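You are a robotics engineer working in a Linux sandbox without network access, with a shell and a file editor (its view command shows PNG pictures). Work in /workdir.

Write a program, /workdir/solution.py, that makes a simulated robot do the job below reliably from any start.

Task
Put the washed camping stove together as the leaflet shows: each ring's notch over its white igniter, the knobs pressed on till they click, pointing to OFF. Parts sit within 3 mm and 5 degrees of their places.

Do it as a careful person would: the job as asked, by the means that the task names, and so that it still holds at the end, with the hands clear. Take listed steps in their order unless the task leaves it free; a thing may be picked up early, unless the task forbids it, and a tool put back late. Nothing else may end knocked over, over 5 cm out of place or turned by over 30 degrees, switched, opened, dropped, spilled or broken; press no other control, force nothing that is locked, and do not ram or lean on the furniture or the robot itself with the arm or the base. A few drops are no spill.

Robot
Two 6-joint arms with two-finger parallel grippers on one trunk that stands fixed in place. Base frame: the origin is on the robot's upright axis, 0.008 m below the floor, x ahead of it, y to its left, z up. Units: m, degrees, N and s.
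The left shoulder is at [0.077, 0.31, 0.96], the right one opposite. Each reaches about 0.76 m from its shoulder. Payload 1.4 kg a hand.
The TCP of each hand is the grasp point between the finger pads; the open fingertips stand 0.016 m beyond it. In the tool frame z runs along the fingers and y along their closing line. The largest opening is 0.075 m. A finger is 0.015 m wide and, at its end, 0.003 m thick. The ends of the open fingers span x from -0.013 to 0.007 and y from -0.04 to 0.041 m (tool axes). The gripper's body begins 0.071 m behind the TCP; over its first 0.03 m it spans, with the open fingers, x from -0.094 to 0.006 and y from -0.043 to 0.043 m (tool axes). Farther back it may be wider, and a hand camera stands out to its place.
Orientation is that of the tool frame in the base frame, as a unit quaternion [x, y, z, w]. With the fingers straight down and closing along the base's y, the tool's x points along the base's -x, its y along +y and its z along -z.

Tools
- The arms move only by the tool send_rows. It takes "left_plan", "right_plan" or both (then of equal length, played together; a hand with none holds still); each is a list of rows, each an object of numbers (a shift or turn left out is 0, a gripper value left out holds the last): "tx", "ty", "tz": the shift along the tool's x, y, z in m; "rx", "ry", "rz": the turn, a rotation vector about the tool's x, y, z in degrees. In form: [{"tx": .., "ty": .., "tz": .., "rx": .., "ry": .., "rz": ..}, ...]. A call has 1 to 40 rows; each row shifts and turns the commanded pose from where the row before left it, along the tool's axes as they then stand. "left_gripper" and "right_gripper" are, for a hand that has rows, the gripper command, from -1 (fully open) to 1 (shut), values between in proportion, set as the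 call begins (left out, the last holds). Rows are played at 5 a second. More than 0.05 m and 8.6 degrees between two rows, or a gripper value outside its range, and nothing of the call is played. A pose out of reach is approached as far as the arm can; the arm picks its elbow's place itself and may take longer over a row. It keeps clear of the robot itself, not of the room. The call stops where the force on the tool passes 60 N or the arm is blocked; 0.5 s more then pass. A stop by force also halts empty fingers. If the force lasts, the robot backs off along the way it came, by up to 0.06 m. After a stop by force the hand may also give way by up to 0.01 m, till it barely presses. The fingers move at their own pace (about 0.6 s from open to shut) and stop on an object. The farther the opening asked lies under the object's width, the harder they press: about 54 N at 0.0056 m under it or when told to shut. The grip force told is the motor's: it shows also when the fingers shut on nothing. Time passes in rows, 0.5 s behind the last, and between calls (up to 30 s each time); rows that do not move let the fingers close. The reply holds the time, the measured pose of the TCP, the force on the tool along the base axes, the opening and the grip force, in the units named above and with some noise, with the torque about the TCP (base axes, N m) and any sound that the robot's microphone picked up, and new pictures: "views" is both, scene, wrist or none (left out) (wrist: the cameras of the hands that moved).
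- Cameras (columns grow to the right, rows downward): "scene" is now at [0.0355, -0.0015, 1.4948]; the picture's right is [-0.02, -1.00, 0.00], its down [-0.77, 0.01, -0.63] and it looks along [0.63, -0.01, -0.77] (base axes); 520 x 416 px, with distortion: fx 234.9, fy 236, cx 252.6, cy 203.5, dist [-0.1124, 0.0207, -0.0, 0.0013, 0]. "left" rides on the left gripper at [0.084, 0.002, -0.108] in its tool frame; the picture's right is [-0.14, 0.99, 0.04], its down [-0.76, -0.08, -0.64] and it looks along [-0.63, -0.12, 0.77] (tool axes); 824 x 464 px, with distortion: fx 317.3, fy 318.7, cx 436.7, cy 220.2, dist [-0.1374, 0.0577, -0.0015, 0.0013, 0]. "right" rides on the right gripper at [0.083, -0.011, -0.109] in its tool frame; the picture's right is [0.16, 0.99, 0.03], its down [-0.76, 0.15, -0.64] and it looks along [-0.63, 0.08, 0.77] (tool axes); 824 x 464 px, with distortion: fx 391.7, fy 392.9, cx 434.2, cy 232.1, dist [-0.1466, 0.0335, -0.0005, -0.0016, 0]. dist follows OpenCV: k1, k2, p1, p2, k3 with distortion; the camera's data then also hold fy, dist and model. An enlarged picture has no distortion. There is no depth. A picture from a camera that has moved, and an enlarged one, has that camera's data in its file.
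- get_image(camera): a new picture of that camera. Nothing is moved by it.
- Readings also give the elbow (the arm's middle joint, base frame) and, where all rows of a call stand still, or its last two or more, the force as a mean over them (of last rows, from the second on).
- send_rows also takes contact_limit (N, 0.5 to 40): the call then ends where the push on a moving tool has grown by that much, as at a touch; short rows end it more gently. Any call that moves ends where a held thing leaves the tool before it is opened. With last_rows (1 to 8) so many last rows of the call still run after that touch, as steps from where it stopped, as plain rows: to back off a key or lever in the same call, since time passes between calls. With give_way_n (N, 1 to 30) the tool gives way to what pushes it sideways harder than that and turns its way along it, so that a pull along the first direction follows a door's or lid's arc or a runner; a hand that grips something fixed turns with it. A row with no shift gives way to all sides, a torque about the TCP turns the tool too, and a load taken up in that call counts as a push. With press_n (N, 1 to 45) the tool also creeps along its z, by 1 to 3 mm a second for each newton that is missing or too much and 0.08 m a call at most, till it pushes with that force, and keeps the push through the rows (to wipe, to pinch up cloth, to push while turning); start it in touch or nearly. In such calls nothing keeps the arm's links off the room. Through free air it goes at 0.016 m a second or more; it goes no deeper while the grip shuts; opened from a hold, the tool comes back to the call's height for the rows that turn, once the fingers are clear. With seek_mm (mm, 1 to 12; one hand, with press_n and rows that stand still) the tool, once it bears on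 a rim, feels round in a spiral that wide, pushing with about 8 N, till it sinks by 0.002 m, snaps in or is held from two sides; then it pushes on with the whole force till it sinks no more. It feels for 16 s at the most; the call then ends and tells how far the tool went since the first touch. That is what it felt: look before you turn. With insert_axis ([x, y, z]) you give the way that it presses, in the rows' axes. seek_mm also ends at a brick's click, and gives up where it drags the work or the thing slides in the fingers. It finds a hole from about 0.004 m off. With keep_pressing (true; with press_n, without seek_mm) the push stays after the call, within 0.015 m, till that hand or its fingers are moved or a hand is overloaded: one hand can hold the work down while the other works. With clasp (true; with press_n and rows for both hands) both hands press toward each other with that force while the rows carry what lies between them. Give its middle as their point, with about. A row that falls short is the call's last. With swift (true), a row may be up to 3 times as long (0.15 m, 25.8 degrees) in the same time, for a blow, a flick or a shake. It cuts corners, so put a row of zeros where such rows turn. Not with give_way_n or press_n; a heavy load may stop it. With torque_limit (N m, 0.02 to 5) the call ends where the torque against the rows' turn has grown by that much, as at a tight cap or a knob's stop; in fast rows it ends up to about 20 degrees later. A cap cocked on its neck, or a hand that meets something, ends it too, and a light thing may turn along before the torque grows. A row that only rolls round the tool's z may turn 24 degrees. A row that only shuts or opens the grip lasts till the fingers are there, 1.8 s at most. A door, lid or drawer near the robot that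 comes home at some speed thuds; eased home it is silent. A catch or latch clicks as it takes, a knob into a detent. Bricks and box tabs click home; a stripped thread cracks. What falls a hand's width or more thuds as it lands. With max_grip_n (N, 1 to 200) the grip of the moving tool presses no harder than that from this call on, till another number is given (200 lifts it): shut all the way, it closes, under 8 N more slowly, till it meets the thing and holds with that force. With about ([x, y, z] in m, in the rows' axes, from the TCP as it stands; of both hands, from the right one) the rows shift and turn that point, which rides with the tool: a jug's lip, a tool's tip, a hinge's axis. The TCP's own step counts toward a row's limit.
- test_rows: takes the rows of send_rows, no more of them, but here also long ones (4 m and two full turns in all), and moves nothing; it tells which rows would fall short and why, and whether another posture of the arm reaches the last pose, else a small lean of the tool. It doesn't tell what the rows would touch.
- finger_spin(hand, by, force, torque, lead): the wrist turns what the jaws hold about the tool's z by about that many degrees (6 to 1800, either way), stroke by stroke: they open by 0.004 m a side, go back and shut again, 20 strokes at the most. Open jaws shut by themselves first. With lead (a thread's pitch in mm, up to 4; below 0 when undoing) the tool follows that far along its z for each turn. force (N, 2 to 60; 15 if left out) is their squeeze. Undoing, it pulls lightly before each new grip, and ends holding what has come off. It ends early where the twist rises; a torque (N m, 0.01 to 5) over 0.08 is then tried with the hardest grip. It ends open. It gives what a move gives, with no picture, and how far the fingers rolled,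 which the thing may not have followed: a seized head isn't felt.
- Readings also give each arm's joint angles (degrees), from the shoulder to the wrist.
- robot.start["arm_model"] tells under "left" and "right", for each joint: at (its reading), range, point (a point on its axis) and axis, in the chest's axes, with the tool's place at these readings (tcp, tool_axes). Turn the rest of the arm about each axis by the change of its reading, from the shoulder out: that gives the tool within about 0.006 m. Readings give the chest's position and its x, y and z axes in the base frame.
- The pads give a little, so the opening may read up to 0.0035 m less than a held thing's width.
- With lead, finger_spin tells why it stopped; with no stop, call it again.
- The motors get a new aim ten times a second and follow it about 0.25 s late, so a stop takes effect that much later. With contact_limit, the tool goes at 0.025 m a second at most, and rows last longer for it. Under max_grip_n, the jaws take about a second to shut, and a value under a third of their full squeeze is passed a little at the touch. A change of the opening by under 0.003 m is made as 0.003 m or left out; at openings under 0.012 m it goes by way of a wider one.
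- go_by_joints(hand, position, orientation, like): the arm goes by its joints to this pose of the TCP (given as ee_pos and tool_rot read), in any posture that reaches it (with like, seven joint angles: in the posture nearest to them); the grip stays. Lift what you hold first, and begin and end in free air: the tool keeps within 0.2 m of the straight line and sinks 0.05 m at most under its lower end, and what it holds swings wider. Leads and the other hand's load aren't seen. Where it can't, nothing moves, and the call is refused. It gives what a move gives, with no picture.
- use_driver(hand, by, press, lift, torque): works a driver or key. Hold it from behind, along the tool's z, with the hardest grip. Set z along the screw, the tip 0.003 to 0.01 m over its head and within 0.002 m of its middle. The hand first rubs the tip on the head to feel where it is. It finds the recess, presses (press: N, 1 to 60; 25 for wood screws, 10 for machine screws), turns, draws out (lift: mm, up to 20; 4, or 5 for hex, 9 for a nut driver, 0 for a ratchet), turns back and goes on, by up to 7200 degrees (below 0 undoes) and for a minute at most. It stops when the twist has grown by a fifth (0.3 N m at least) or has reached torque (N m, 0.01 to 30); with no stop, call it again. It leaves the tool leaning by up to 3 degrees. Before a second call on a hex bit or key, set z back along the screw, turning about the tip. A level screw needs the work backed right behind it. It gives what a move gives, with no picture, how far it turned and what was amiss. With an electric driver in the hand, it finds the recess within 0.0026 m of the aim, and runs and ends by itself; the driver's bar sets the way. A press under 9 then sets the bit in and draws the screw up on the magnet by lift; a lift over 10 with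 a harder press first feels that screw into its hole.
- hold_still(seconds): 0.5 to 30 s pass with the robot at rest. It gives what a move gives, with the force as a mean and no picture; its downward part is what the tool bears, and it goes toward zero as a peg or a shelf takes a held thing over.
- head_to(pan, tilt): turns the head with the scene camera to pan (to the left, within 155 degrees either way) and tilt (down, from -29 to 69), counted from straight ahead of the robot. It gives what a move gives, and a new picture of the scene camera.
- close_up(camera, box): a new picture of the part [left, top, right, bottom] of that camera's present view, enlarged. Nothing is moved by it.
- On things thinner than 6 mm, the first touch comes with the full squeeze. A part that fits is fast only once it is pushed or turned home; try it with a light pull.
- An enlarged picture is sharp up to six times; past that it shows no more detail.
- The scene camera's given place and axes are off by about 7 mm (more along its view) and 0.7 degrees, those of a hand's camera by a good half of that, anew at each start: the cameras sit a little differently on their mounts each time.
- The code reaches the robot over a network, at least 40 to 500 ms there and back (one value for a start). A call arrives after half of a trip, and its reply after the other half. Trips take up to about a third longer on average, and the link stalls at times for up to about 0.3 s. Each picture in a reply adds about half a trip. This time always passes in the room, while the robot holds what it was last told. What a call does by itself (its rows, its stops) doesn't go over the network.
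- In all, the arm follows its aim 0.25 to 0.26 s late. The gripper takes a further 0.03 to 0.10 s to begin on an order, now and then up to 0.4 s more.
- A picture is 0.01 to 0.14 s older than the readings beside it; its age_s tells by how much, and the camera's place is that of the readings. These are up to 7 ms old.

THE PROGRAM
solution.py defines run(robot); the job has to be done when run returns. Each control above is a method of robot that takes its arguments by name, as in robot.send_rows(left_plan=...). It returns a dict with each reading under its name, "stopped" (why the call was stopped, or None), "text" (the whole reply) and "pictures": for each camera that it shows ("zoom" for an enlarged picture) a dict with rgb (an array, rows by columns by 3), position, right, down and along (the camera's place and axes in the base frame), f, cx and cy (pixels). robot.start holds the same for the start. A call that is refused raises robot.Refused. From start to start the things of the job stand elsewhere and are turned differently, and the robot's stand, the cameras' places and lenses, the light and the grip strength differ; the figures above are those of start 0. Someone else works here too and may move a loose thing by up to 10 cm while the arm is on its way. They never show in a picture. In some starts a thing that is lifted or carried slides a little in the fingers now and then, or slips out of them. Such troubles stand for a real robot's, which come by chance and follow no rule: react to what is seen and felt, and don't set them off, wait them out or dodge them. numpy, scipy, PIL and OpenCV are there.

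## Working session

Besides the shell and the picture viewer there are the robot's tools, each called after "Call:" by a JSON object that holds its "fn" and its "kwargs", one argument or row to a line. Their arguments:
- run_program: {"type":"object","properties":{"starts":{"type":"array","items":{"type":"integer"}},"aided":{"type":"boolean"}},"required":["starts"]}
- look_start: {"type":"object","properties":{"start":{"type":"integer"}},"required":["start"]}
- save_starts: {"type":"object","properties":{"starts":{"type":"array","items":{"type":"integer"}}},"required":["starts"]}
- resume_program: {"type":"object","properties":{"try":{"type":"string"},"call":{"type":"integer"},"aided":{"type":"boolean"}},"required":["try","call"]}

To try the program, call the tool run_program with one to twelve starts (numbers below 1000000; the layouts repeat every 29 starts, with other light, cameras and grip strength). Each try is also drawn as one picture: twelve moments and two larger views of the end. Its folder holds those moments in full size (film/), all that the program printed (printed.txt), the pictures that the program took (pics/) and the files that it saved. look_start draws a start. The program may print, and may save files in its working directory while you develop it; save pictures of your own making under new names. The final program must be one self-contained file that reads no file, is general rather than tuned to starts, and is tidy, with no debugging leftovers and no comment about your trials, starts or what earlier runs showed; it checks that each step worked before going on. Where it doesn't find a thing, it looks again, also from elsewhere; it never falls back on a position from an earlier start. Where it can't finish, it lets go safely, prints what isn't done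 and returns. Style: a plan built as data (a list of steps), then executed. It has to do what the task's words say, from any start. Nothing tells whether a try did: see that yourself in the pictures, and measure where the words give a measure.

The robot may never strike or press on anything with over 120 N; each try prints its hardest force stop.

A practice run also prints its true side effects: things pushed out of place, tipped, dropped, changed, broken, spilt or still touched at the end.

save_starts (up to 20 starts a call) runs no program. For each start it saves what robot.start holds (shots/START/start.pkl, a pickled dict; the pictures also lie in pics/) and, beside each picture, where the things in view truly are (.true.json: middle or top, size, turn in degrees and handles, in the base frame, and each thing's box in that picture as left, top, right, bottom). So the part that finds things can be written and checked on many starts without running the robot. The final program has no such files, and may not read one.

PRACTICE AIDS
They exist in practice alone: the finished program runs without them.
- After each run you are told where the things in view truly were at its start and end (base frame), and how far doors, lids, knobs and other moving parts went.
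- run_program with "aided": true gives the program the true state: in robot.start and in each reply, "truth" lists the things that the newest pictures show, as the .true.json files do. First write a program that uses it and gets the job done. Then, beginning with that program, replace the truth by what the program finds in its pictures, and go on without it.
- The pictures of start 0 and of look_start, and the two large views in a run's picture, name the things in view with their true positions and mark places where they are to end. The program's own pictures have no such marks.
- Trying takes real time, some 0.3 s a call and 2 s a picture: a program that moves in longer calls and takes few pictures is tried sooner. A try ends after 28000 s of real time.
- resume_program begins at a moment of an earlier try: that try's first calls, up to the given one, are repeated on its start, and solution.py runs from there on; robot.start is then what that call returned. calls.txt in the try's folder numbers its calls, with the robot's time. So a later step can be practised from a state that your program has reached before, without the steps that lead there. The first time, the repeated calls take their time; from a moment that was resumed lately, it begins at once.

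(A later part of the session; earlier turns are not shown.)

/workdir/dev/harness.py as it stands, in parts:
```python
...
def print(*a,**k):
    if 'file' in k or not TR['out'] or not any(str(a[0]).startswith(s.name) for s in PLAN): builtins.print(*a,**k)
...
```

```bash
cd /workdir; cat src/j_job.py
```

```text
# ---------------------------------------------------------------- the job

HEAD_AIMS = ((5, 56), (25, 52), (-20, 52), (0, 42), (0, 66))
USUAL_HEIGHT = 0.795     # of a stove's top on a table; only the first guess at its distance
ENTRY = {"ring": RING_SPIGOT, "cap": CAP_SPIGOT, "support": WELL_DEPTH, "knob": SPINDLE_TOP - COLLAR_TOP}
CAUGHT = {"ring": 4, "cap": 3.6, "support": 1.7, "knob": 3.4}    # a part that stops higher over its seat is on a rim
EASY_REACH = 0.675       # from a shoulder's axis to a burner
MOST_DRAWN = 0.040       # the stove stays this near to where it stood
PLAIN_TRIES = 2          # at fitting a part; later ones are rehearsed with an empty hand
KNOB_FORCES = (8, 14, 20, 25, 30, 34, 38, 42, 46)
CLICKS = {"snap", "click"}


class Job:
    def __init__(self, robot):
        self.head = Head(robot)
        self.arms = [Arm(robot, name) for name in SIDES]
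        self.aims = list(HEAD_AIMS)
        self.world = self.stove_home = self.taken_at = self.tidy_look = None
        self.calibrated = self.surveyed = self.upset = False
        self.missing = [Part(kind, size) for kind in ("ring", "cap") for size in RING_RADIUS]
        self.missing += [Part(kind) for kind in ("support", "knob") for _ in BAYS]

    # ---- moving about

    def park(self, busy=None):
        for arm in self.arms:
            if arm is not busy and distance(arm.reading, arm.rest) > 0.05:
                goal = arm.calibration.true_pose(arm.rest)
                if self.world:
                    self.travel(arm, goal)
                else:
                    arm.follow(sweep(arm.side, arm.pose, goal))

    def travel(self, arm, goal, opening=None):
        self.surveyed = False
        arm.follow(clear_path(self.world, arm, goal, opening or arm.width), opening)

    # ---- getting to know the place

    def find_stove(self):
        self.park()
        for aim in HEAD_AIMS:
            look = self.head.look(aim, USUAL_HEIGHT - STOVE_HEIGHT * MM)
            self.world = find_stove(look, USUAL_HEIGHT)
            if self.world:
                camera = look.whole.pose
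                levelled = nudged(camera, np.r_[0, 0, 0, np.cross(self.world.stove[:3, 2], UP)])
                self.head.tilt_error, self.head.eye = inv(look.whole.told) @ levelled, look.whole.eye
                self.world.stove = levelled @ inv(camera) @ self.world.stove
                self.aims.sort(key=lambda other: other != aim)
                return
        raise Setback("the stove is not in sight")

    def sighting(self, arm, result):
        """What a fit of the stove tells of a hand: its reading, its true pose, and the doubt of that."""
        return arm.bent, self.world.stove @ inv(result.pose) @ arm.pose, 2 * result.doubt

    def sight_stove(self, arm, view):
        """Where the stove shows in a hand camera's picture, searched as widely as the arm may be off."""
        world, centre = self.world, arm.pose[:3, 3]
        others = [(world.shape(part), inv(world.stove) @ part.pose) for part in world.parts if part is not arm.load]
        shape, spread = world.shape().amid(others), [0.01] * 3 + [0.015 if self.calibrated else 0.1] * 3
        screens = [arm.fingers()] + ([(world.shape(arm.load), arm.pose @ arm.hold)] if arm.load else [])

        def fit_from(start, reaches):
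            return fit([view], shape, world.stove, spread, np.array(reaches) * MM, screens, frame(origin=centre), start)

        def merit(result):
            """Above zero if a fit is to be believed: the less it was expected, the more edges have to bear it out."""
            if result.count <= (25 if self.calibrated else 80):
                return -np.inf
            return result.count * (result.share - 0.7) - 0.65 * arm.calibration.surprise(*self.sighting(arm, result)) ** 0.5

        if view.eye[2] < world.stove[2, 3] + 35 * MM:
            return None
        best = fit_from(None, [4, 2, 1, 1])
        searches = [(turns(2 * DEG, 2 * DEG, centre), shifts(16 * MM, 4 * MM, np.eye(3)))]
        if not self.calibrated:
            searches.append((turns(7.5 * DEG, 2.5 * DEG, centre), shifts(18 * MM, 3 * MM)))
        for swings, moves in searches:
            if best.share < 0.85 or merit(best) < 0:
                matches = match(view, shape, swings @ world.stove, moves, 2 * MM, screens)
                best = max([best] + [fit_from(pose, [7, 5, 4, 3, 2, 2, 1, 1]) for _, pose in matches[:12]], key=merit)
        trace("stove", arm, best, offset(arm.pose, world.stove @ inv(best.pose) @ arm.pose), [view], screens)  #DEV
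        return best if merit(best) > 0 else None

    def calibrate(self):
        """Look at the stove with each hand from several sides, to learn the arms' errors and the stove's size."""
        world, sightings = self.world, []
        for arm in self.arms:
            mounted, count = False, 0
            self.park(arm)
            for pose in viewpoints(world, arm):
                self.travel(arm, pose, WIDEST)
                mounted = mounted or arm.find_fingers()
                result = mounted and self.sight_stove(arm, arm.picture())
                if result:
                    reading, seen, noise = self.sighting(arm, result)
                    sightings.append((arm, reading, inv(world.stove) @ seen @ arm.mount, noise))
                    arm.calibration.learn(reading, seen, noise)
                    count += 1
            if count < 3:
                raise Setback(f"the {arm.name} hand's camera does not make out the stove")
        stove, scale, eye = world.stove, world.scale, self.head.eye

        def misfit(factor):
            world.stove, world.scale = frame(stove[:3, :3], eye + (stove[:3, 3] - eye) * factor), scale * factor
            total = 0
            for arm in self.arms:
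                arm.calibration = Calibration(arm.side)
            for arm, reading, camera, noise in sightings:
                arm.calibration.fade(reading)
                seen = world.stove @ frame(camera[:3, :3], camera[:3, 3] * factor) @ inv(arm.mount)
                total += np.log(20 + arm.calibration.learn(reading, seen, noise))
            return total

        misfit(min(np.arange(0.93, 1.07, 0.001), key=misfit))
        self.calibrated, self.stove_home = True, world.stove
        trace("scale", self)  #DEV

    def is_there(self, look, part):
        """Whether the head sees a part where it was last known; if so, its pose is brought up to date."""
        world, point = self.world, part.pose[:3, 3]
        result = examine(world, look.best_view(point), part, part.pose, 3 * MM)
        if result.quality < 0.75 or part.kind == "ring":
            result = examine(world, look.detail(point, 1.7 * part.radius * world.mm), part, part.pose, 4 * MM)
        trace("still", str(part), result, offset(part.pose, result.pose))  #DEV
        if part.bay is None:
            part.pose = result.pose
            return result.quality > CONVINCING
        # A fitted part is half hidden by the others, so it takes clear evidence to doubt it.
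        if result.quality > 0.75 and norm(offset(part.pose, result.pose)[:3]) > 3 * MM:
            return world.is_seated(replace(part, pose=result.pose), part.bay)
        return result.quality > 0.35 or result.count < 12 and result.share > 0.3

    def lose(self, part):
        if part not in self.missing:
            self.world.parts.remove(part)
            self.missing.append(part)
            part.bay = None

    def recover(self, find, kinds=OUTLINES):
        """Take back into the world those missing parts for which `find` gives a pose, the plainest kinds first."""
        for part in [part for kind in kinds for part in self.missing if part.kind == kind]:
            if (pose := find(part)) is not None:
                part.pose = pose
                self.missing.remove(part)
                self.world.parts.append(part)

    def survey(self):
        """Look over the table with the hands out of the way, and find anew whatever is not where it was."""
        world = self.world
        self.park()
        look = self.head.look(self.aims[0], world.table)
        if not follow_stove(look, world):
            self.aims.append(self.aims.pop(0))
            raise Setback("the stove is not in sight")
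        for kinds in (("support", "cap", "knob"), ("ring",)):    # a cap may turn out to hide a ring
            for part in [part for kind in kinds for part in world.parts if part.kind == kind]:
                is_hidden = part.kind == "ring" and any(other.kind == "cap" for other in world.lying_over(part))
                if tilt_of(part.pose) > 25 * DEG or not (is_hidden or self.is_there(look, part)):
                    self.lose(part)
            self.recover(functools.partial(find_standing, look, world), kinds)
        if self.tidy_look is None:
            self.take_stock(look)
        self.recover(functools.partial(find_fallen, look, self.tidy_look, world))
        if not self.missing and not any(part.is_tumbled for part in world.parts):
            self.tidy_look = look
        self.surveyed = True
        trace("survey", self)  #DEV

    def take_stock(self, look):
        """Before anything is moved, look round for the parts that a look has missed, and note where things stand."""
        world = self.world
        for aim in self.aims[1:]:
            if self.missing:
                self.recover(functools.partial(find_standing, self.head.look(aim, world.table), world))
        corners = apply(world.stove, level(rectangle(-1, 1, -1, 1) * STOVE_HALF, 0) * world.mm)
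        self.tidy_look, world.extent = look, np.vstack([corners, *map(world.body, world.parts)])

    def has_next_part(self):
        """Whether a loose part is known of the kind that is to be fitted next."""
        return next((bool(self.world.loose(kind)) for kind in KINDS if self.world.empty_bays(kind)), True)

    def search(self):
        """Look for missing parts from elsewhere: with the head turned, then with each hand."""
        def finders():
            for aim in self.aims[1:]:
                yield functools.partial(find_standing, self.head.look(aim, self.world.table), self.world)
            for aim in self.aims[1:]:
                look = self.head.look(aim, self.world.table)
                yield functools.partial(find_fallen, look, self.tidy_look, self.world, doubt=0.2)
            for arm in self.arms:
                self.park(arm)
                for pose in lookouts(self.world, arm):
                    self.travel(arm, pose, WIDEST)
                    yield functools.partial(find_standing, self.look(arm), self.world, screens=[arm.fingers()])

        for find in finders():
            self.recover(find)
            if self.has_next_part():
                self.surveyed = True
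                return
        raise Setback("not in sight: " + ", ".join(map(str, self.missing)))

    # ---- looking with a hand

    def look(self, arm):
        """A look from the hand; where it shows the stove, it also tells where the hand is."""
        look = Look(arm)
        result = self.sight_stove(arm, look.whole)
        if result:
            arm.calibration.learn(*self.sighting(arm, result))
            look.whole.pose = arm.pose @ arm.mount
        return look

    def close_view(self, look, part, border=10 * MM):
        reach = 1.5 * part.radius * self.world.mm + border
        return look.whole if part.is_tumbled else look.detail(self.world.middle(part), reach)

    def spot(self, arm, part, least=0.55, tilt=0.0):
        """Measure with the hand's camera where a part rests; if on another thing, it is nearer the head than it seemed."""
        look, ray = self.look(arm), unit(self.head.eye - self.world.middle(part))
        for nearer in (0, 0.015, 0.03, 0.045)[:1 if part.is_tumbled else 4]:
            guess = frame(origin=nearer * ray) @ part.pose
            view, fingers = self.close_view(look, replace(part, pose=guess)), [arm.fingers()]
            result = examine(self.world, view, part, guess, 10 * MM, rise=4 * MM, tilt=tilt + DEG / 2, screens=fingers)
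            trace("spot", self, arm, part, result, [view])  #DEV
            if result.quality > (CONVINCING if nearer else least):
                return result
        raise Setback(f"the {part} is not where it was")

    def check_hold(self, arm, lead=0.25):
        """Make sure that the part is still in the fingers, and measure how it lies there."""
        part = arm.load
        if arm.width < 2.5 * MM:
            raise Setback(f"the {part} has slipped out of the fingers")
        part.pose = arm.pose @ arm.hold
        view = self.close_view(self.look(arm), part, border=0)
        part.pose = arm.pose @ arm.hold
        result = examine_held(self.world, view, part, arm.fingers(), lead)
        trace("hold", self, arm, part, result, [view])  #DEV
        if result.quality > 0.45:
            part.pose, arm.hold = result.pose, inv(arm.pose) @ result.pose

    def check_ring(self, arm, bay):
        """A ring that has been turned by what was set over it counts as loose again."""
        ring = self.world.fitted("ring", bay)
        turn = turn_under_cap(self.world, self.close_view(self.look(arm), ring), ring, arm.fingers())
        trace("turn", str(ring), turn / DEG)  #DEV
        if abs(turn) > 4.3 * DEG and ring.tries < 6:
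            ring.pose, ring.bay = spun(self.world.seat("ring", bay), turn / DEG), None

    # ---- carrying

    def close_on(self, arm, width, thing, slack=0.0):
        arm.set_fingers(0)
        trace("width", arm.width, width)  #DEV
        if not -4 * MM - slack < arm.width - width < 1.5 * MM + slack:
            raise Setback(f"the fingers have not closed squarely on the {thing}")

    def rehearse(self, leg):
        """Learn how far the arm is off at the end of a leg, while no load blocks the view."""
        tool = leg.goal @ leg.grip.pose
        for pose in (vantage(leg.arm.side, tool), raised(tool, HOVER)):
            self.travel(leg.arm, pose, leg.grip.opening)
            self.look(leg.arm)

    def approach(self, leg):
        """Go over a leg's part and bring its source up to date; tells whether the part still lies as the leg needs it."""
        world, part, arm = self.world, leg.part, leg.arm
        tilt = 3 * DEG * (tilt_of(part.pose) > 2 * DEG)

        def seen_at(pose):
            before, middle, part.pose = part.pose, world.middle(part), pose
            leg.source = upright(world.middle(part), yaw_of(pose @ inv(before))) @ frame(origin=-middle) @ leg.source
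            return tilt_of(pose @ inv(before)) < 20 * DEG

        self.park(arm)
        if part.tries > PLAIN_TRIES:
            self.rehearse(leg)
        self.travel(arm, vantage(arm.side, leg.source @ leg.grip.pose), leg.grip.opening)
        if not seen_at(self.spot(arm, part, tilt=tilt).pose):
            return False
        self.travel(arm, raised(leg.source @ leg.grip.pose, 24 * MM))
        closer = self.spot(arm, part, least=0.2, tilt=tilt)
        return closer.share < 0.8 or seen_at(closer.pose)

    def grasp(self, leg):
        part, arm, grip = leg.part, leg.arm, leg.grip
        tool, askew = leg.source @ grip.pose, norm((leg.source - part.pose)[:3, 2])
        arm.settle(raised(tool, 18 * MM), 1.5 * MM)
        short = arm.lower(tool, 10 * MM)
        if short > (6 if part.is_tumbled else 3) * MM:
            raise Setback(f"the fingers don't get down to the {part}")
        arm.settle(raised(tool, max(short - 2 * MM, 0)), 1.5 * MM)
        part.bay = None
        self.close_on(arm, grip.width, part, slack=grip.width * max(askew - 0.4, 0) / 2)
        hold = inv(arm.pose) @ leg.source
        hold[1, 3] = 0
        arm.load, arm.hold, arm.weight, arm.sounds = part, hold, WEIGHT[part.kind], []
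        part.pose, self.taken_at = leg.source, None

    def lift(self, arm):
        """Raise what has just been grasped; tells whether it came up."""
        if (way := way_out(self.world, arm.load)).any():
            arm.drag(way)
        freed = arm.pose
        self.taken_at = freed @ arm.hold, freed
        for count, height in enumerate([HOVER / 5] + [HOVER] * 5):
            if count > 2 and (arm.pose - freed)[2, 3] > HOVER / 2:
                break
            arm.follow([raised(freed, height)], pace=0.01)
            arm.weigh(height / HOVER)
        self.check_hold(arm)
        trace("rose", (arm.pose - freed)[2, 3])  #DEV
        return (arm.pose - freed)[2, 3] > HOVER / 4

    def tool_for(self, arm, goal, fallback=None):
        """The tool pose that brings the load to a pose as it now lies in the fingers; a little tilted if need be."""
        about_jaws = np.r_[0, 0, 0, (goal @ inv(arm.hold))[:3, 1]]
        for tilt in (0, 1.5, -1.5, 3, -3):
            tool = nudged(goal, tilt * DEG * about_jaws) @ inv(arm.hold)
            if arm.leeway(tool) > -2 * DEG and hand_gaps(self.world, tool, arm.width + 5 * MM, arm.load) > -3 * MM:
                return tool
        if fallback is None:
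            raise Setback(f"the {arm.load} has slid too far in the fingers")
        return fallback

    def line_up(self, arm, seat, height):
        """Bring the load over its seat, as the hand's camera sees both."""
        for _ in range(3):
            arm.settle(raised(self.tool_for(arm, seat), height), 1 * MM)
            before = arm.pose @ arm.hold
            self.check_hold(arm)
            if distance(before, arm.load.pose) < 2 * MM:
                break
        if distance(arm.calibration.measured_at, arm.bent) > 0.06 and arm.load.tries <= PLAIN_TRIES:
            raise Setback(f"the {arm.name} hand's camera does not make out the stove")
        arm.settle(raised(self.tool_for(arm, seat), height), 0.8 * MM)

    def insert(self, arm, part, seat):
        entry = ENTRY[part.kind] * self.world.mm
        for height in [HOVER + DROOP_ROOM] * arm.may_droop + [HOVER + 10 * MM * (part.kind == "support")]:
            self.travel(arm, raised(self.tool_for(arm, seat), height))
            arm.weigh(0.5)
            self.check_hold(arm)
        for _ in range(3):
            self.line_up(arm, seat, entry + 5 * MM)
            tool = self.tool_for(arm, seat)
            if arm.lower(tool, 3 * MM) > CAUGHT[part.kind] * MM:
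                arm.rub(tool)
                trace("seek", offset(seat, arm.pose @ arm.hold))  #DEV
                arm.lower(tool, 3 * MM)
            self.check_hold(arm)
            foot = apply(inv(seat) @ part.pose, level(part.outline, 0) * self.world.mm)
            trace("foot", foot[:, 2].max(), offset(seat, part.pose))  #DEV
            if foot[:, 2].max() < (CAUGHT[part.kind] + 1.8) * MM:
                return
            arm.follow([arm.pose, raised(seat, HOVER) @ inv(arm.hold)], pace=0.01)
            self.check_hold(arm, lead=0.06)
        raise Setback(f"the {part} does not go into its place")

    def click(self, arm):
        """Press the knob in the fingers down, harder and harder till it is heard to snap on, or withstands a pull."""
        with contextlib.suppress(Setback):    # the very push that does it may be cut short
            for force in KNOB_FORCES:
                arm.press(force)
                trace("press", force, arm.force, arm.sounds)  #DEV
                if CLICKS & set(arm.sounds):
                    break
            arm.press(force / 3)
        if not CLICKS & set(arm.sounds) and arm.rise(HOVER):
            raise Setback("the knob does not click")

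    def release(self, arm, opening):
        arm.press(0)
        arm.set_fingers(opening)
        arm.load = None
        arm.rise(HOVER)

    def put_down(self, arm, place, tool):
        """Stand the load on a level place, which itself rights one that has swivelled beyond the hand's reach."""
        tool = self.tool_for(arm, place, fallback=tool)
        self.travel(arm, raised(tool, HOVER))
        arm.weigh(0.5)
        self.look(arm)
        arm.lower(raised(tool, -1 * MM), 8 * MM)

    def carry(self, leg):
        """Take a part to the end of a leg and leave it there; a knob must have clicked on its spindle."""
        part, arm, goal = leg.part, leg.arm, leg.goal
        is_pressed = leg.last and part.kind == "knob"
        self.grasp(leg)
        if not self.lift(arm):
            if not is_pressed or distance(part.pose, goal) > 0.02:
                raise Setback(f"the {part} does not come up")
        elif leg.last:
            self.insert(arm, part, goal)
        else:
            self.put_down(arm, goal, goal @ leg.grip.pose)
        if is_pressed:
            self.click(arm)
        self.release(arm, leg.grip.opening)
        part.pose = goal

    def fit_part(self, part):
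        world, bay = self.world, self.world.bay_for(part)
        part.tries += 1
        for _ in range(8):
            leg = plan_leg(world, self.arms, part, world.seat(part.kind, bay))
            if leg is None:
                break
            trace("leg", str(leg.part), bay, leg)  #DEV
            may_topple = leg.part.is_tumbled
            if not self.approach(leg):
                continue
            self.carry(leg)
            if may_topple:
                return self.lose(leg.part)
            self.travel(leg.arm, vantage(leg.arm.side, leg.goal @ leg.grip.pose))
            leg.part.pose = self.spot(leg.arm, leg.part, tilt=3 * DEG).pose
            if leg.last:  #DEV
                trace("seated", str(part), offset(leg.goal, part.pose), world.is_seated(part, bay))  #DEV
            if leg.last and world.is_seated(part, bay):
                part.bay, part.pose = bay, leg.goal
                return self.check_ring(leg.arm, bay) if part.kind in ("cap", "support") else None
            part.tries += leg.last
        raise Setback(f"the {part} can't be brought to its place")

    def fit_next(self, kind):
        def rank(part):
            """What has fallen over or onto something goes first, as it may be in the way; else the least tried."""
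            is_astray = tilt_of(part.pose) > 5 * DEG or part.pose[2, 3] > self.world.table + 0.01
            return part.tries - 4 * is_astray, part.pose[0, 3]

        self.fit_part(min(self.world.loose(kind), key=rank))

    def let_go(self):
        """Put whatever is still in a hand back where it was taken, failing that straight down; lift the hands clear."""
        taken_at, self.taken_at = self.taken_at, None
        for arm in self.arms:
            if arm.load:
                self.lose(arm.load)
                has_risen = arm.rise(HOVER)
                if arm.width > 3 * MM and has_risen and taken_at:
                    self.put_down(arm, *taken_at)
                elif arm.width > 3 * MM:
                    arm.lower(raised(arm.pose, self.world.table - (arm.pose @ arm.hold)[2, 3]), 12 * MM)
            if distance(arm.reading, arm.rest) > 0.05:
                self.release(arm, min(arm.width + 8 * MM, WIDEST))
        self.upset = self.surveyed = False

    # ---- bringing the burners within reach

    def overreach(self):
        """The bay whose burner is farthest from its nearer arm, that arm, and the way to draw the stove."""
        ways = np.array([[(SHOULDER * [1, arm.side, 0] - self.world.seat("ring", bay)[:3, 3]) * [1, 1, 0]
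                          for arm in self.arms] for bay in range(len(BAYS))])
        bay = norm(ways, axis=2).min(1).argmax()
        nearer = norm(ways[bay], axis=1).argmin()
        allowed = MOST_DRAWN - norm(offset(self.stove_home, self.world.stove)[:3])
        length = min(norm(ways[bay, nearer]) - EASY_REACH, allowed)
        return bay, self.arms[nearer], unit(ways[bay, nearer]) * max(length, 0)

    def is_in_reach(self):
        return norm(self.overreach()[2]) < 8 * MM or not self.world.empty_bays("support")

    def draw_stove(self):
        """Slide the stove a little nearer by one of its bare spindles."""
        bay, arm, way = self.overreach()
        spindle = self.world.on_stove(BAYS[bay], SPINDLE_Y, COLLAR_TOP + 2.5)[:3, 3]
        tools = np.array([pinch(spindle, np.arctan2(-way[1], -way[0]), lean) for lean in LEANS])
        tool = tools[np.argmax(arm.leeway(raised(tools, HOVER)) > 3 * DEG)]
        self.park(arm)
        self.travel(arm, raised(tool, HOVER), 22 * MM)
        self.look(arm)
        arm.settle(raised(tool, 16 * MM), 1.5 * MM)
        arm.lower(tool, 8 * MM)
        self.close_on(arm, SPINDLE_WIDTH * self.world.mm + 4 * MM, "spindle or its collar", slack=3 * MM)
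        arm.drag(way + 14 * MM * unit(way))
        arm.drag(-12 * MM * unit(way))    # back off any part that it has pushed along, to leave room for the fingers
        self.release(arm, 22 * MM)


# ---------------------------------------------------------------- the plan

@dataclass(frozen=True)
class Step:
    name: str
    act: object
    is_done: object
    tries: int
    optional: bool = False


def fitting(name, kind):
    return Step(name, lambda job: job.fit_next(kind), lambda job: not job.world.empty_bays(kind), 16)


PREPARATION = [
    Step("let go after a setback", Job.let_go, lambda job: not job.upset, 80),
    Step("find the stove", Job.find_stove, lambda job: job.world is not None, 3),
    Step("learn the arms' errors", Job.calibrate, lambda job: job.calibrated, 3),
    Step("look over the table with the hands clear", Job.survey, lambda job: job.surveyed, 80),
    Step("look for missing parts from elsewhere", Job.search, Job.has_next_part, 5),
    Step("bring the burners within reach", Job.draw_stove, Job.is_in_reach, 3, optional=True),
]
ASSEMBLY = [
    fitting("seat the rings with their notches over the igniters", "ring"),
    fitting("put the caps on the rings", "cap"),
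    fitting("set the pan supports into the wells", "support"),
    fitting("press the knobs on, pointing to OFF", "knob"),
]
PLAN = PREPARATION + ASSEMBLY


def attempt(step, job):
    try:
        step.act(job)
    except (Setback, job.head.robot.Refused) as setback:
        trace("SETBACK", setback)  #DEV
        print(f"{step.name}: {setback}")
        job.upset = True


def run(robot):
    """Always take the first step of the plan that is not done; after any move, that is a new look."""
    job, taken = Job(robot), []

    def is_due(step):
        return not step.is_done(job) and not (step.optional and taken.count(step) >= step.tries)

    while step := next(filter(is_due, PLAN), None):
        if taken.count(step) >= step.tries:
            print("Not done:", "; ".join(step.name for step in ASSEMBLY if not (job.world and step.is_done(job))))
            return
        taken.append(step)
        attempt(step, job)
    print("The stove is put together.")
```

```bash
cd /workdir; grep -n "def shifts" -A12 src/*.py | cut -d- -f3- | head -30; grep -n "def match" -A40 src/d_vision.py
```

```text
src/d_vision.py:82:def shifts(reach, step, axes=np.eye(3)[:2]):
    return frame(origin=grid(reach, step, axes))


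def turns(reach, step, centre):
    return frame(rotation(grid(reach, step, np.eye(3))), centre) @ frame(origin=-centre)


def match(view, shape, poses, moves, grain, screens=(), keep=1):
    """Try each move on each pose of the shape; (score, pose) of every pose's best few, the best first."""
    results = []
    for pose in poses:
        points, runs = visible_edges(shape, pose, view.eye, screens)
90:def match(view, shape, poses, moves, grain, screens=(), keep=1):
91-    """Try each move on each pose of the shape; (score, pose) of every pose's best few, the best first."""
92-    results = []
93-    for pose in poses:
94-        points, runs = visible_edges(shape, pose, view.eye, screens)
95-        pixels, normals, lengths = drawn(view, pose, points, runs)
96-        used = np.flatnonzero(view.holds(pixels))
97-        used = used[::1 + len(used) // 300]
98-        if len(used) < 12:
99-            continue
100-        points = apply(pose, points[used])
101-        blur = max(0.75, round(2 * grain / np.median(view.pixel_size(points))) / 2)
102-        weights = np.minimum(lengths[used], 4 * blur)
103-        moved = points @ moves[:, :3, :3].transpose(0, 2, 1) + moves[:, None, :3, 3]
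104-        scores = view.evidence(shape, blur, view.project(moved), normals[used]) @ weights / weights.sum()
105-        results += [(scores[i], moves[i] @ pose) for i in np.argsort(-scores)[:keep]]
106-    return sorted(results, key=lambda result: -result[0])
107-
108-
109-def nearest_steps(view, shape, pixels, normals, lengths, reach):
110-    """Along each normal, the strongest nearby step from dark to light: its pixel and its steepness."""
111-    shades, ticks = view.relief(shape.tints, 0.75)[0], np.arange(-reach - 1, reach + 1.01, 0.5)
112-    across = pixels[:, None] + normals[:, None] * ticks[:, None]
113-    along = (normals[:, ::-1] * [1, -1] * np.minimum(lengths, 8)[:, None])[:, None]
114-    profile = sum(sample(shades, across + along * share, cv2.INTER_CUBIC) for share in (-0.25, 0, 0.25)) / 3
115-    slope = shape.evidence(np.atleast_3d(profile[:, 2:] - profile[:, :-2]))
116-    before, here, after, ticks = slope[:, :-2], slope[:, 1:-1], slope[:, 2:], ticks[2:-2]
117-    peaks = np.where((here >= before) & (here > after), here, 0)
118-    best = np.arange(len(pixels)), (peaks * np.exp(-(ticks / reach) ** 2)).argmax(1)
119-    bend = np.minimum(before[best] - 2 * here[best] + after[best], -1e-6)
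120-    shift = ticks[best[1]] + np.clip((before[best] - after[best]) / bend, -1, 1) / 4
121-    return pixels + normals * shift[:, None], peaks[best]
122-
123-
124-@dataclass
125-class Fit:
126-    pose: np.ndarray
127-    share: float = 0.0       # of the edges that should show, those found in place
128-    count: int = 0
129-    quality: float = 0.0     # the share, lessened where the picture's edges run another way
130-    doubt: np.ndarray = field(default_factory=lambda: np.eye(6))
```

```bash
cd /workdir; grep -nE "stopped|SETBACK|press|force" runs/078_start424/trace.txt | cut -c1-260 | head -60
```

```text
200:139 SETBACK the large ring is not where it was
960:584 SETBACK something holds the left hand back
1002:605 SETBACK something holds the left hand back
1082:649 press 8 [-1.8  0.2  6.5] []
1084:650 press 14 [-1.9 -1.9 12.3] []
1086:651 press 20 [-1.4 -0.2 18. ] []
1088:652 press 25 [-0.6 -1.3 23.9] ['snap']
1130:672 SETBACK something holds the left hand back
1326:808 press 8 [-4.3 -0.5  4. ] []
1328:809 press 14 [-7.1  0.   9. ] []
1330:810 press 20 [-4.3 -1.5 17.6] []
1332:811 press 25 [-9.3  0.1 20.7] ['snap']
1378:835 SETBACK something holds the left hand back
1418:854 SETBACK something holds the left hand back
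1465:878 SETBACK something holds the left hand back
1507:899 SETBACK something holds the left hand back
1544:916   . L 7 lag (-35.8 -7.0 -31.0 -1.4 7.4 0.8) F [-1. -0.  0.] w 0.0481  stopped in row 7 (left hand): the force on the tool passed its limit at 60 N (the readings are from after the stop); the commanded pose is now the measured one 
1545:916 SETBACK the left arm stopped in row 7 (left hand): the force on the tool passed its limit at 60 N (the readings are from after the stop); the commanded pose is now the measured one
1687:1006 press 8 [-2.4  0.7  8.6] []
1689:1007 press 14 [ 1.3  0.8 15.7] []
1691:1008 press 20 [-0.7  1.  19.3] []
1693:1009 press 25 [-0.1  0.7 25.3] []
1695:1010 press 30 [-0.9  0.2 27.8] ['snap']
```

```bash
cd /workdir; sed -n 925,1005p runs/078_start424/trace.txt | cut -c1-210
```

```text
565   : support [ 0.59 -0.08  0.8 ] 2 truth-est [ 2.  -0.6 -0.3] yaw 0.0 tilt 0/0.0
565   : small cap [0.58 0.08 0.82] 1 truth-est [ 1.2 -0.2 -0.5] yaw 0.0 tilt 0/0.0
565   : medium cap [0.57 0.24 0.82] 0 truth-est [-0.6  0.2 -0.5] yaw 0.0 tilt 0/0.0
565   : large cap [ 0.59 -0.08  0.82] 2 truth-est [ 2.   1.4 -0.5] yaw 0.0 tilt 0/0.0
565   : knob [ 0.35 -0.17  0.74] None truth-est [ 1.3 -1.3  0.7] yaw 1.2 tilt 0/0.2
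565   : knob [ 0.5  -0.43  0.74] None truth-est [2.9 0.9 0.6] yaw 1.0 tilt 0/0.0
565   : knob [0.36 0.29 0.74] None truth-est [-2.  -2.1  0.7] yaw 0.9 tilt 0/0.1
565   : small ring [0.58 0.08 0.8 ] 1 truth-est [ 1.2 -0.2 -0.1] yaw 0.0 tilt 0/0.0
565   : medium ring [0.57 0.24 0.8 ] 0 truth-est [-0.6  0.2 -0.1] yaw 0.0 tilt 0/0.0
565   : large ring [ 0.59 -0.08  0.8 ] 2 truth-est [ 2.   0.4 -0.1] yaw 1.0 tilt 0/0.0
565 missing []
565 margin 0.003
565 leg knob 1 left lean 27 w 12.1 open 24 lev 0 sw 0 head 90 from [ 0.35 -0.17] to [0.46 0.07] last True
566   . L 52 lag (-116.0 -146.7 -119.0 -1.0 5.6 -20.4) F [-2.  1. -1.] w 0.0238 {'left_gripper': 0.35616563461604267}  
567   . L 52 lag (-26.0 -10.4 4.1 -1.1 6.5 0.4) F [-1.  1.  0.] w 0.0238 {'left_gripper': 0.35616563461604267}  
568 stove L [sh 1.00 q 0.90 n 21] (-0.5 0.1 0.0 0.1 0.4 -0.0)
569 spot knob [sh 0.99 q 0.85 n 84] moved (0.1 0.2 0.6 0.3 -0.6 0.5) truth-est [ 1.4 -1.5  0.1] yaw 0.6 tilt 0/0.5
570   . L 6 lag (-29.2 -10.5 2.9 -1.3 7.2 0.6) F [-0. -0.  0.] w 0.0238   
571 stove L [sh 1.00 q 0.90 n 22] (-1.1 0.6 0.2 0.1 0.3 -0.1)
572 spot knob [sh 0.97 q 0.83 n 83] moved (-0.2 -0.1 0.2 0.1 -0.1 0.1) truth-est [ 1.6 -1.3 -0.2] yaw 0.6 tilt 0/0.6
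573   . L 5 lag (-30.8 -8.8 7.6 -1.1 7.1 0.7) F [-1.  2. -0.] w 0.0238   
574   . L 1 lag (-28.9 -8.3 14.5 -1.2 6.5 0.9) F [ 0. -2. -0.] w 0.0238   
575   . L 1 lag (-26.0 -9.1 14.3 -1.6 6.2 0.8) F [ 3. -5. -0.] w 0.0238   
576   . L 1 lag (-24.2 -9.5 13.3 -1.6 6.1 0.9) F [-1.  1. -1.] w 0.0238   
577   . L 1 lag (-24.2 -7.8 10.4 -1.3 6.3 1.0) F [-0.  1. -0.] w 0.0238   
578   . L 1 lag (-25.2 -7.9 9.8 -1.1 6.4 0.9) F [ 2. -2.  0.] w 0.0238   
579   . L 2 lag (-27.3 -5.8 3.5 -0.6 6.8 0.9) F [0. 0. 1.] w 0.0238   
579 down (2.9 -1.7 15.4 -0.8 -0.6 0.2) -0.00355
580   . L 2 lag (-28.0 -7.2 5.3 -0.8 6.7 0.9) F [-1.  0.  1.] w 0.0238   
580 down (0.7 1.6 3.5 -0.6 -0.4 0.2) -0.00535
581   . L 1 lag (-28.8 -8.2 6.4 -0.9 6.5 0.9) F [-3.  3.  0.] w 0.0238   
581 down (1.1 1.3 -1.2 -0.6 -0.3 0.2) -0.006439
582   . L 1 lag (-30.0 -8.5 6.0 -0.7 6.9 0.8) F [-1.  1.  0.] w 0.0238   
583   . L 1 lag (-31.5 -7.8 5.6 -0.7 7.1 0.6) F [-2.  2.  1.] w 0.0238   
584   . L 1 lag (-34.1 -7.6 6.3 -0.4 7.3 0.5) F [-2.  3.  1.] w 0.0238   
584 SETBACK something holds the left hand back
585   . L 2 lag (-28.8 -3.2 0.0 0.2 6.7 0.9) F [-2.  2.  2.] w 0.0238   
586   . L 1 lag (-29.6 -3.4 -0.9 0.0 6.9 0.7) F [-0. -0.  0.] w 0.0319 {'left_gripper': 0.1519999999999999}  
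587   . L 9 lag (-23.6 -9.4 8.2 -1.5 6.0 0.9) F [ 0.  0. -1.] w 0.0319   
588   . L 54 lag (-274.0 60.0 75.6 -10.4 5.6 57.1) F [-0.  0. -0.] w 0.0319   
589   . L 54 lag (-10.8 -7.0 17.2 -1.0 6.3 1.0) F [ 1.  1. -1.] w 0.0319   
593 follow [sh 0.95 q 0.82 n 113] (-0.1 0.0 -0.0 -0.0 0.0 -0.1)
594 still support [sh 0.74 q 0.66 n 123] (0.4 0.7 0.1 0.0 -0.1 -0.2)
594 still support [sh 0.89 q 0.80 n 121] (0.5 -0.3 -0.0 0.1 0.0 -0.3)
594 still support [sh 0.84 q 0.76 n 113] (0.3 -0.6 -0.1 -0.0 0.0 -0.1)
594 still small cap [sh 0.98 q 0.91 n 26] (1.4 -0.8 -0.0 -0.0 0.0 -0.0)
594 still medium cap [sh 0.95 q 0.86 n 25] (0.6 0.4 -0.0 -0.0 0.1 -0.0)
594 still large cap [sh 0.91 q 0.79 n 28] (0.7 0.4 -0.0 0.0 0.0 0.0)
595 still knob [sh 0.01 q 0.00 n 1] (3.3 -0.2 -0.0 -0.1 -0.1 9.7)
595 still knob [sh 1.00 q 0.94 n 36] (0.0 -0.0 -0.0 -0.0 -0.0 -0.0)
595 still knob [sh 1.00 q 0.95 n 41] (0.0 0.0 -0.0 0.0 0.0 0.3)
596 lead knob [0.45 0.23 0.81] [sh 0.25 q 0.13 n 17]
597 lead knob [0.46 0.07 0.81] [sh 0.21 q 0.11 n 14]
598 lead knob [ 0.47 -0.08  0.81] [sh 0.14 q 0.08 n 9]
598 lead knob [ 0.4  -0.17  0.74] [sh 0.99 q 0.93 n 66]
598   : support [0.58 0.08 0.8 ] 1 truth-est [ 1.2  0.8 -0.3] yaw 0.0 tilt 0/0.0
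598   : support [0.57 0.24 0.8 ] 0 truth-est [-0.6  0.2 -0.3] yaw 0.0 tilt 0/0.0
598   : support [ 0.59 -0.08  0.8 ] 2 truth-est [ 2.  -0.6 -0.3] yaw 0.0 tilt 0/0.0
598   : small cap [0.58 0.08 0.82] 1 truth-est [ 1.2 -0.2 -0.5] yaw 0.0 tilt 0/0.0
598   : medium cap [0.57 0.24 0.82] 0 truth-est [-0.6  0.2 -0.5] yaw 0.0 tilt 0/0.0
598   : large cap [ 0.59 -0.08  0.82] 2 truth-est [ 2.   1.4 -0.5] yaw 0.0 tilt 0/0.0
598   : knob [ 0.5  -0.43  0.74] None truth-est [2.9 0.9 0.6] yaw 1.0 tilt 0/0.0
598   : knob [0.36 0.29 0.74] None truth-est [-2.  -2.1  0.7] yaw 0.6 tilt 0/0.1
598   : small ring [0.58 0.08 0.8 ] 1 truth-est [ 1.2 -0.2 -0.1] yaw 0.0 tilt 0/0.0
598   : medium ring [0.57 0.24 0.8 ] 0 truth-est [   9.4 -156.8   -0.1] yaw 0.0 tilt 0/0.0
598   : large ring [ 0.59 -0.08  0.8 ] 2 truth-est [ 2.   0.4 -0.1] yaw 1.0 tilt 0/0.0
598   : knob [ 0.4  -0.17  0.74] None truth-est [ 1.8 -0.9  0.3] yaw 0.6 tilt 0/0.0
598 missing []
598 margin 0.003
598 leg knob 0 left lean 0 w 12.1 open 24 lev 0 sw 0 head 90 from [0.36 0.29] to [0.45 0.23] last True
599   . L 33 lag (-32.9 -8.0 -7.0 -1.1 6.8 0.2) F [1. 0. 0.] w 0.0238 {'left_gripper': 0.35616563461604267}  
600 stove L [sh 0.97 q 0.81 n 123] (-1.6 -0.9 -1.1 -0.2 0.3 0.1)
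601 spot knob [sh 0.83 q 0.71 n 35] moved (-0.3 -0.7 2.3 0.1 -0.1 13.5) truth-est [-1.7 -1.4 -1.6] yaw -12.9 tilt 0/0.1
602   . L 8 lag (-32.2 -8.1 -7.3 -1.4 6.9 1.1) F [-0.  0.  1.] w 0.0238   
603 stove L [sh 0.97 q 0.83 n 98] (0.1 -0.3 -0.1 -0.0 0.1 0.0)
604 spot knob [sh 0.89 q 0.80 n 49] moved (-0.5 -0.9 -1.7 0.1 -0.1 -13.9) truth-est [-1.1 -0.5  0.1] yaw 1.0 tilt 0/0.2
605   . L 5 lag (-34.2 -9.5 -2.5 -1.3 7.0 0.2) F [ 0. -1. -0.] w 0.0238   
605 SETBACK something holds the left hand back
606   . L 2 lag (-30.3 -7.4 -4.1 -0.9 6.3 0.7) F [ 1. -0. -1.] w 0.0238   
607   . L 1 lag (-29.2 -8.4 -3.8 -1.2 6.3 0.8) F [ 0. -0. -0.] w 0.0319 {'left_gripper': 0.1519999999999999}  
608   . L 9 lag (-23.4 -5.0 -6.0 -0.5 5.5 0.5) F [ 0. -1.  0.] w 0.0319   
```

```bash
cd /workdir; grep -nE "^[0-9]+   \. L" runs/078_start424/trace.txt | awk '{print $1,$4,$6,$7,$8,$9,$10,$11}' | tr -d '()' | awk '{ if ($7>4 && $7<9 && !seen) {cnt++} else {cnt=0}; if (cnt==6 && !seen) {print; seen=1} }'; grep -nE "reach|stopped|blocked|short" runs/078_start424/trace.txt | cut -c1-400 | head
```

```text
938:566 52 -116.0 -146.7 -119.0 -1.0 5.6 -20.4
1544:916   . L 7 lag (-35.8 -7.0 -31.0 -1.4 7.4 0.8) F [-1. -0.  0.] w 0.0481  stopped in row 7 (left hand): the force on the tool passed its limit at 60 N (the readings are from after the stop); the commanded pose is now the measured one 
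1545:916 SETBACK the left arm stopped in row 7 (left hand): the force on the tool passed its limit at 60 N (the readings are from after the stop); the commanded pose is now the measured one
```

```bash
cd /workdir; awk 'NR>=780 && NR<=925' runs/078_start424/trace.txt | grep -E "\. L|leg|SETBACK|hold|seek|foot" | cut -c1-170 | head -90
```

```text
491 hold support [sh 0.96 q 0.92 n 156] moved (0.2 0.2 -0.2 0.0 0.1 -0.1) truth-est [ 3.1  0.9 -0.6] yaw 0.7 tilt 1/0.6
493 hold support [sh 0.91 q 0.83 n 148] moved (-0.0 0.0 -0.0 0.0 0.0 0.0) truth-est [ 1.9  0.  -0.6] yaw 0.9 tilt 1/1.0
499 hold support [sh 0.92 q 0.83 n 145] moved (0.0 0.0 0.0 -0.0 -0.1 0.0) truth-est [ 1.6  0.8 -0.5] yaw 1.0 tilt 0/0.3
509 hold support [sh 0.85 q 0.77 n 104] moved (0.0 -0.0 0.0 -0.0 0.0 -0.0) truth-est [ 1.6  0.9 -0.6] yaw 0.2 tilt 0/0.2
509 foot 0.0005506 (0.4 -0.5 0.2 -0.1 -0.2 -0.2)
521 leg support 1 left lean 45 w 7.6 open 20 lev 31 sw 0 head -0 from [0.68 0.44] to [0.58 0.08] last True
522   . L 27 lag (0.3 -1.5 -0.8 -0.1 0.2 -0.4) F [-2. -1.  0.] w 0.0197 {'left_gripper': 0.4776035216350266}  
524   . L 5 lag (-2.2 -0.7 -4.5 -0.6 0.2 0.2) F [-0. -1.  0.] w 0.0197   
526   . L 2 lag (-1.6 -0.1 -2.8 -0.6 0.3 -0.1) F [ 2.  1. -0.] w 0.0197   
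527   . L 2 lag (-2.0 0.1 -3.3 -0.6 0.3 -0.1) F [-0.  0.  0.] w 0.0197   
528   . L 2 lag (-2.3 0.7 -2.3 -0.6 0.3 -0.1) F [-0.  0. -1.] w 0.0197   
529   . L 1 lag (-2.3 0.8 -1.2 -0.5 0.1 -0.1) F [-2.  0.  0.] w 0.0078 {'left_gripper': 1.0}  
530   . L 6 lag (20.6 3.2 35.1 1.1 -6.2 -0.6) F [-6. -3. -4.] w 0.0078   
531   . L 4 lag (21.4 3.8 41.5 1.2 -6.7 -0.5) F [-1. -0. -4.] w 0.0078   
532   . L 3 lag (20.8 3.1 42.4 1.4 -7.2 -0.7) F [-2. -0. -4.] w 0.0078   
533 hold support [sh 0.92 q 0.87 n 153] moved (0.8 -0.2 -0.2 -0.3 -0.1 0.7) truth-est [-1.  -0.3 -2.6] yaw 0.3 tilt 0/0.5
534   . L 36 lag (-65.1 -360.9 -58.1 -0.2 -5.6 18.6) F [ 0. -1. -4.] w 0.0078   
535   . L 28 lag (3.4 -9.1 6.8 -3.5 0.2 1.8) F [-3.  2. -4.] w 0.0078   
536 hold support [sh 0.91 q 0.85 n 152] moved (0.1 0.0 -0.0 -0.0 0.0 0.0) truth-est [ 0.6  0.8 -0.6] yaw -0.0 tilt 7/7.3
537   . L 3 lag (1.0 -9.7 5.5 -3.6 1.1 1.5) F [ 1. -1. -4.] w 0.0078   
538   . L 2 lag (-0.4 -8.1 3.1 -3.1 1.5 1.6) F [ 3. -2. -3.] w 0.0078   
539   . L 2 lag (0.1 -7.3 2.6 -2.9 1.6 1.8) F [ 2. -0. -4.] w 0.0078   
540   . L 2 lag (-0.4 -7.5 2.4 -3.0 1.3 1.7) F [ 0. -0. -4.] w 0.0078   
541   . L 2 lag (-1.3 -8.0 1.6 -2.9 1.0 1.5) F [-0. -0. -4.] w 0.0078   
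542   . L 2 lag (-3.2 -8.1 2.4 -2.9 1.1 1.5) F [ 1. -0. -3.] w 0.0078   
543   . L 2 lag (-3.0 -9.6 2.9 -3.0 1.1 1.7) F [ 0. -0. -4.] w 0.0078   
544   . L 1 lag (-4.0 -10.3 2.5 -3.1 1.1 1.8) F [ 1. -1. -3.] w 0.0078   
545 hold support [sh 0.82 q 0.73 n 127] moved (-0.1 -0.0 -0.0 -0.0 0.0 0.0) truth-est [ 0.5  0.4 -0.4] yaw 0.0 tilt 0/0.2
546   . L 1 lag (-4.0 -10.7 4.4 -3.1 1.1 1.8) F [-0. -0. -3.] w 0.0078   
547   . L 1 lag (-4.0 -10.9 1.9 -3.2 1.2 1.8) F [ 0.  0. -4.] w 0.0078   
548   . L 1 lag (-4.4 -10.4 2.6 -3.1 1.4 1.7) F [ 0.  0. -2.] w 0.0078   
549   . L 1 lag (-4.7 -10.7 1.3 -3.1 1.4 1.9) F [ 2. -1. -3.] w 0.0078   
550   . L 1 lag (-5.1 -10.5 1.3 -3.1 1.4 1.9) F [-1.  0. -3.] w 0.0078   
551 hold support [sh 0.84 q 0.76 n 111] moved (0.1 0.0 0.1 0.0 0.0 0.0) truth-est [ 0.3  0.3 -0.7] yaw -0.0 tilt 0/0.3
551 foot 0.00072 (0.9 0.5 0.4 -0.0 -0.3 0.0)
552   . L 1 lag (-0.9 -2.6 -0.2 -0.4 0.6 0.5) F [-2. -2.  0.] w 0.0078   
553   . L 1 lag (-17.6 -1.9 -13.8 -0.9 5.2 1.1) F [ 1. -2. -1.] w 0.02 {'left_gripper': 0.4776035216350266}  
554   . L 8 lag (-17.4 -3.5 -16.5 -1.0 6.2 0.6) F [ 0.  0. -2.] w 0.02   
555   . L 7 lag (-16.1 -2.1 -27.3 -1.5 7.4 1.1) F [-0.  0.  0.] w 0.02   
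559   . L 41 lag (-11.6 -8.3 17.6 -1.6 6.6 0.3) F [0. 1. 1.] w 0.02   
560   . L 41 lag (-11.6 -8.3 17.6 -1.6 6.6 0.3) F [ 0. -0. -1.] w 0.02   
```

```bash
cd /workdir; sed -n 528,538p runs/078_start424/calls.txt | cut -c1-300; cat > solution.py <<'E'
def run(robot):
    print(robot.start["text"])
    r = robot.hold_still(seconds=1)
    print(r["text"])
E
```

```text
528 650.4 s send_rows
529 651.4 s send_rows
530 653.4 s send_rows
531 654.8 s send_rows
532 656.1 s send_rows
533 656.2 s get_image
534 658.8 s send_rows
535 665.0 s send_rows
536 665.2 s get_image
537 666.6 s send_rows
538 667.8 s send_rows
```

Call:
{"fn": "resume_program", "kwargs": {
  "try": "078_start424",
  "call": 534
}}

```text
start 424: the program ran to its end; ended at 660 s after 1 calls; force stops 0; side effects: cs support is still touched; picture: runs/079_start424/film.png
truly, at the start (base frame, m): medium burner ring middle [0.534, -0.309, 0.76], turned -155.0 degrees; medium burner cap middle [0.342, 0.188, 0.753], turned -84.0 degrees; pan support middle [0.415, 0.482, 0.77], turned 23.0 degrees; small burner ring middle [0.347, 0.06, 0.76], turned 51.0 degrees; small burner cap middle [0.386, -0.035, 0.753], turned 128.0 degrees; pan support middle [0.685, 0.44, 0.77], turned -104.0 degrees; large burner ring middle [0.394, -0.116, 0.76], turned -172.0 degrees; large burner cap middle [0.423, -0.261, 0.753], turned 113.0 degrees; pan support middle [0.657, -0.308, 0.77], turned 24.0 degrees; stove knob middle [0.365, 0.293, 0.76], turned 153.0 degrees; stove knob middle [0.502, -0.423, 0.76], turned -51.0 degrees; stove knob middle [0.352, -0.171, 0.76], turned -168.0 degrees; camping stove middle [0.563, 0.081, 0.785], turned -87.0 degrees
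truly, at the end (base frame, m): medium burner ring middle [0.577, 0.239, 0.815], turned -87.0 degrees; medium burner cap middle [0.577, 0.239, 0.827], turned -141.0 degrees; pan support middle [0.577, 0.239, 0.823], turned 3.0 degrees; small burner ring middle [0.587, 0.082, 0.815], turned -87.0 degrees; small burner cap middle [0.587, 0.082, 0.827], turned 101.0 degrees; pan support middle [0.685, 0.432, 0.948], turned -104.0 degrees; large burner ring middle [0.596, -0.074, 0.815], turned -86.0 degrees; large burner cap middle [0.596, -0.073, 0.827], turned -169.0 degrees; pan support middle [0.596, -0.075, 0.823], turned 3.0 degrees; stove knob middle [0.365, 0.293, 0.76], turned 153.0 degrees; stove knob middle [0.502, -0.423, 0.76], turned -51.0 degrees; stove knob middle [0.352, -0.171, 0.76], turned -168.0 degrees; camping stove middle [0.563, 0.081, 0.785], turned -87.0 degrees
time_s: 658.8
left_ee_pos: [0.6405, 0.4396, 0.9745]
left_tool_rot: [0.109, 0.926, -0.054, 0.359]
left_ft_force: [-0.1, 0.5, -4.2]
left_ft_torque: [0.06, 0.15, -0.04]
left_width: 0.0078
left_grip_force: 57.5
left_joint angles: [-17.8, 62.1, 0.0, 17.9, 62.5, 68.3, -23.8]
left_elbow: [0.3011, 0.3781, 1.0838]
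left hand out of reach, approached as far as the arm can: row 9 (row 9: the arm is stretched; short by 0.021 m and 0.0 degrees)
right_ee_pos: [0.1447, -0.5345, 1.02]
right_tool_rot: [0.572, 0.813, -0.062, 0.083]
right_ft_force: [1.0, -0.1, 0.4]
right_ft_torque: [0.02, 0.01, -0.01]
right_width: 0.0197
right_grip_force: 0.1
right_joint angles: [-70.0, -5.6, 0.0, 100.0, 73.8, 90.3, 0.2]
right_elbow: [0.0583, -0.2941, 1.223]
left joints allow a turn about the tool's z of: [90.0, 0.0]
chest position: [0.0001, 0.0002, 0.96]
chest axes: [[1.0, 0.0, -0.0001], [0.0, 1.0, -0.0001], [0.0001, 0.0001, 1.0]]
head pan, tilt: [5.0, 56.0]
time_s: 660.4
left_ee_pos: [0.6406, 0.4396, 0.9748]
left_tool_rot: [0.109, 0.926, -0.054, 0.359]
left_ft_force: [-0.1, -0.3, -3.8]
left_mean force: [0.37, 0.16, -4.17]
left_ft_torque: [0.04, 0.13, -0.01]
left_width: 0.0078
left_grip_force: 58.0
left_joint angles: [-17.8, 62.1, 0.0, 17.9, 62.4, 68.3, -23.8]
left_elbow: [0.3011, 0.3781, 1.0838]
right_ee_pos: [0.1447, -0.5345, 1.02]
right_tool_rot: [0.572, 0.813, -0.062, 0.083]
right_ft_force: [0.8, -0.2, 0.3]
right_mean force: [0.54, -0.29, -0.17]
right_ft_torque: [-0.02, 0.0, -0.07]
right_width: 0.0197
right_grip_force: 0.0
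right_joint angles: [-70.0, -5.6, 0.0, 100.0, 73.8, 90.3, 0.2]
right_elbow: [0.0583, -0.2941, 1.223]
chest position: [0.0001, 0.0001, 0.96]
chest axes: [[1.0, 0.0, -0.0001], [0.0, 1.0, -0.0001], [0.0001, 0.0001, 1.0]]
head pan, tilt: [5.0, 56.0]
```

```bash
cd /workdir; cat dev/stub.py; cat > solution.py <<'E'
import numpy as np
from scipy.spatial.transform import Rotation as R
def show(tag, r, p, q):
    d = (np.array(r["left_ee_pos"]) - p) * 1000
    a = (R.from_quat(r["left_tool_rot"]) * R.from_quat(q).inv()).as_rotvec(degrees=True)
    print(tag, r["time_s"], d.round(1), a.round(1), r["left_joint angles"], r["stopped"])
def run(robot):
    r = robot.start
    print([k for k in r])
    p = np.array(r["left_ee_pos"]) + [0.012, 0.008, -0.018]
    q = (R.from_rotvec([0, -6.5, 0], degrees=True) * R.from_quat(r["left_tool_rot"])).as_quat()
    show("start", r, p, q)
    r = robot.go_by_joints(hand="left", position=p.tolist(), orientation=q.tolist(), like=r["left_joint angles"])
    show("joints", r, p, q)
    print(r["text"][-400:])
    r = robot.send_rows(left_plan=[{}] * 3); show("still", r, p, q)
    for k in ("tx", "ty", "tz"):
        for s in (1, -1):
            r = robot.send_rows(left_plan=[{k: s * 0.02}] * 2 + [{k: -s * 0.02}] * 2 + [{}]); show(k, r, p, q)
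    r = robot.go_by_joints(hand="left", position=p.tolist(), orientation=q.tolist(), like=r["left_joint angles"])
    show("joints", r, p, q)
    for k in ("tx", "ty", "tz"):
        for s in (1, -1):
            r = robot.send_rows(left_plan=[{k: s * 0.02}] * 2 + [{k: -s * 0.02}] * 2 + [{}]); show(k, r, p, q)
E
```

```text
import sys; sys.path.insert(0,'/workdir/dev')
import lib
def run(robot): lib.dev_run(robot)
```

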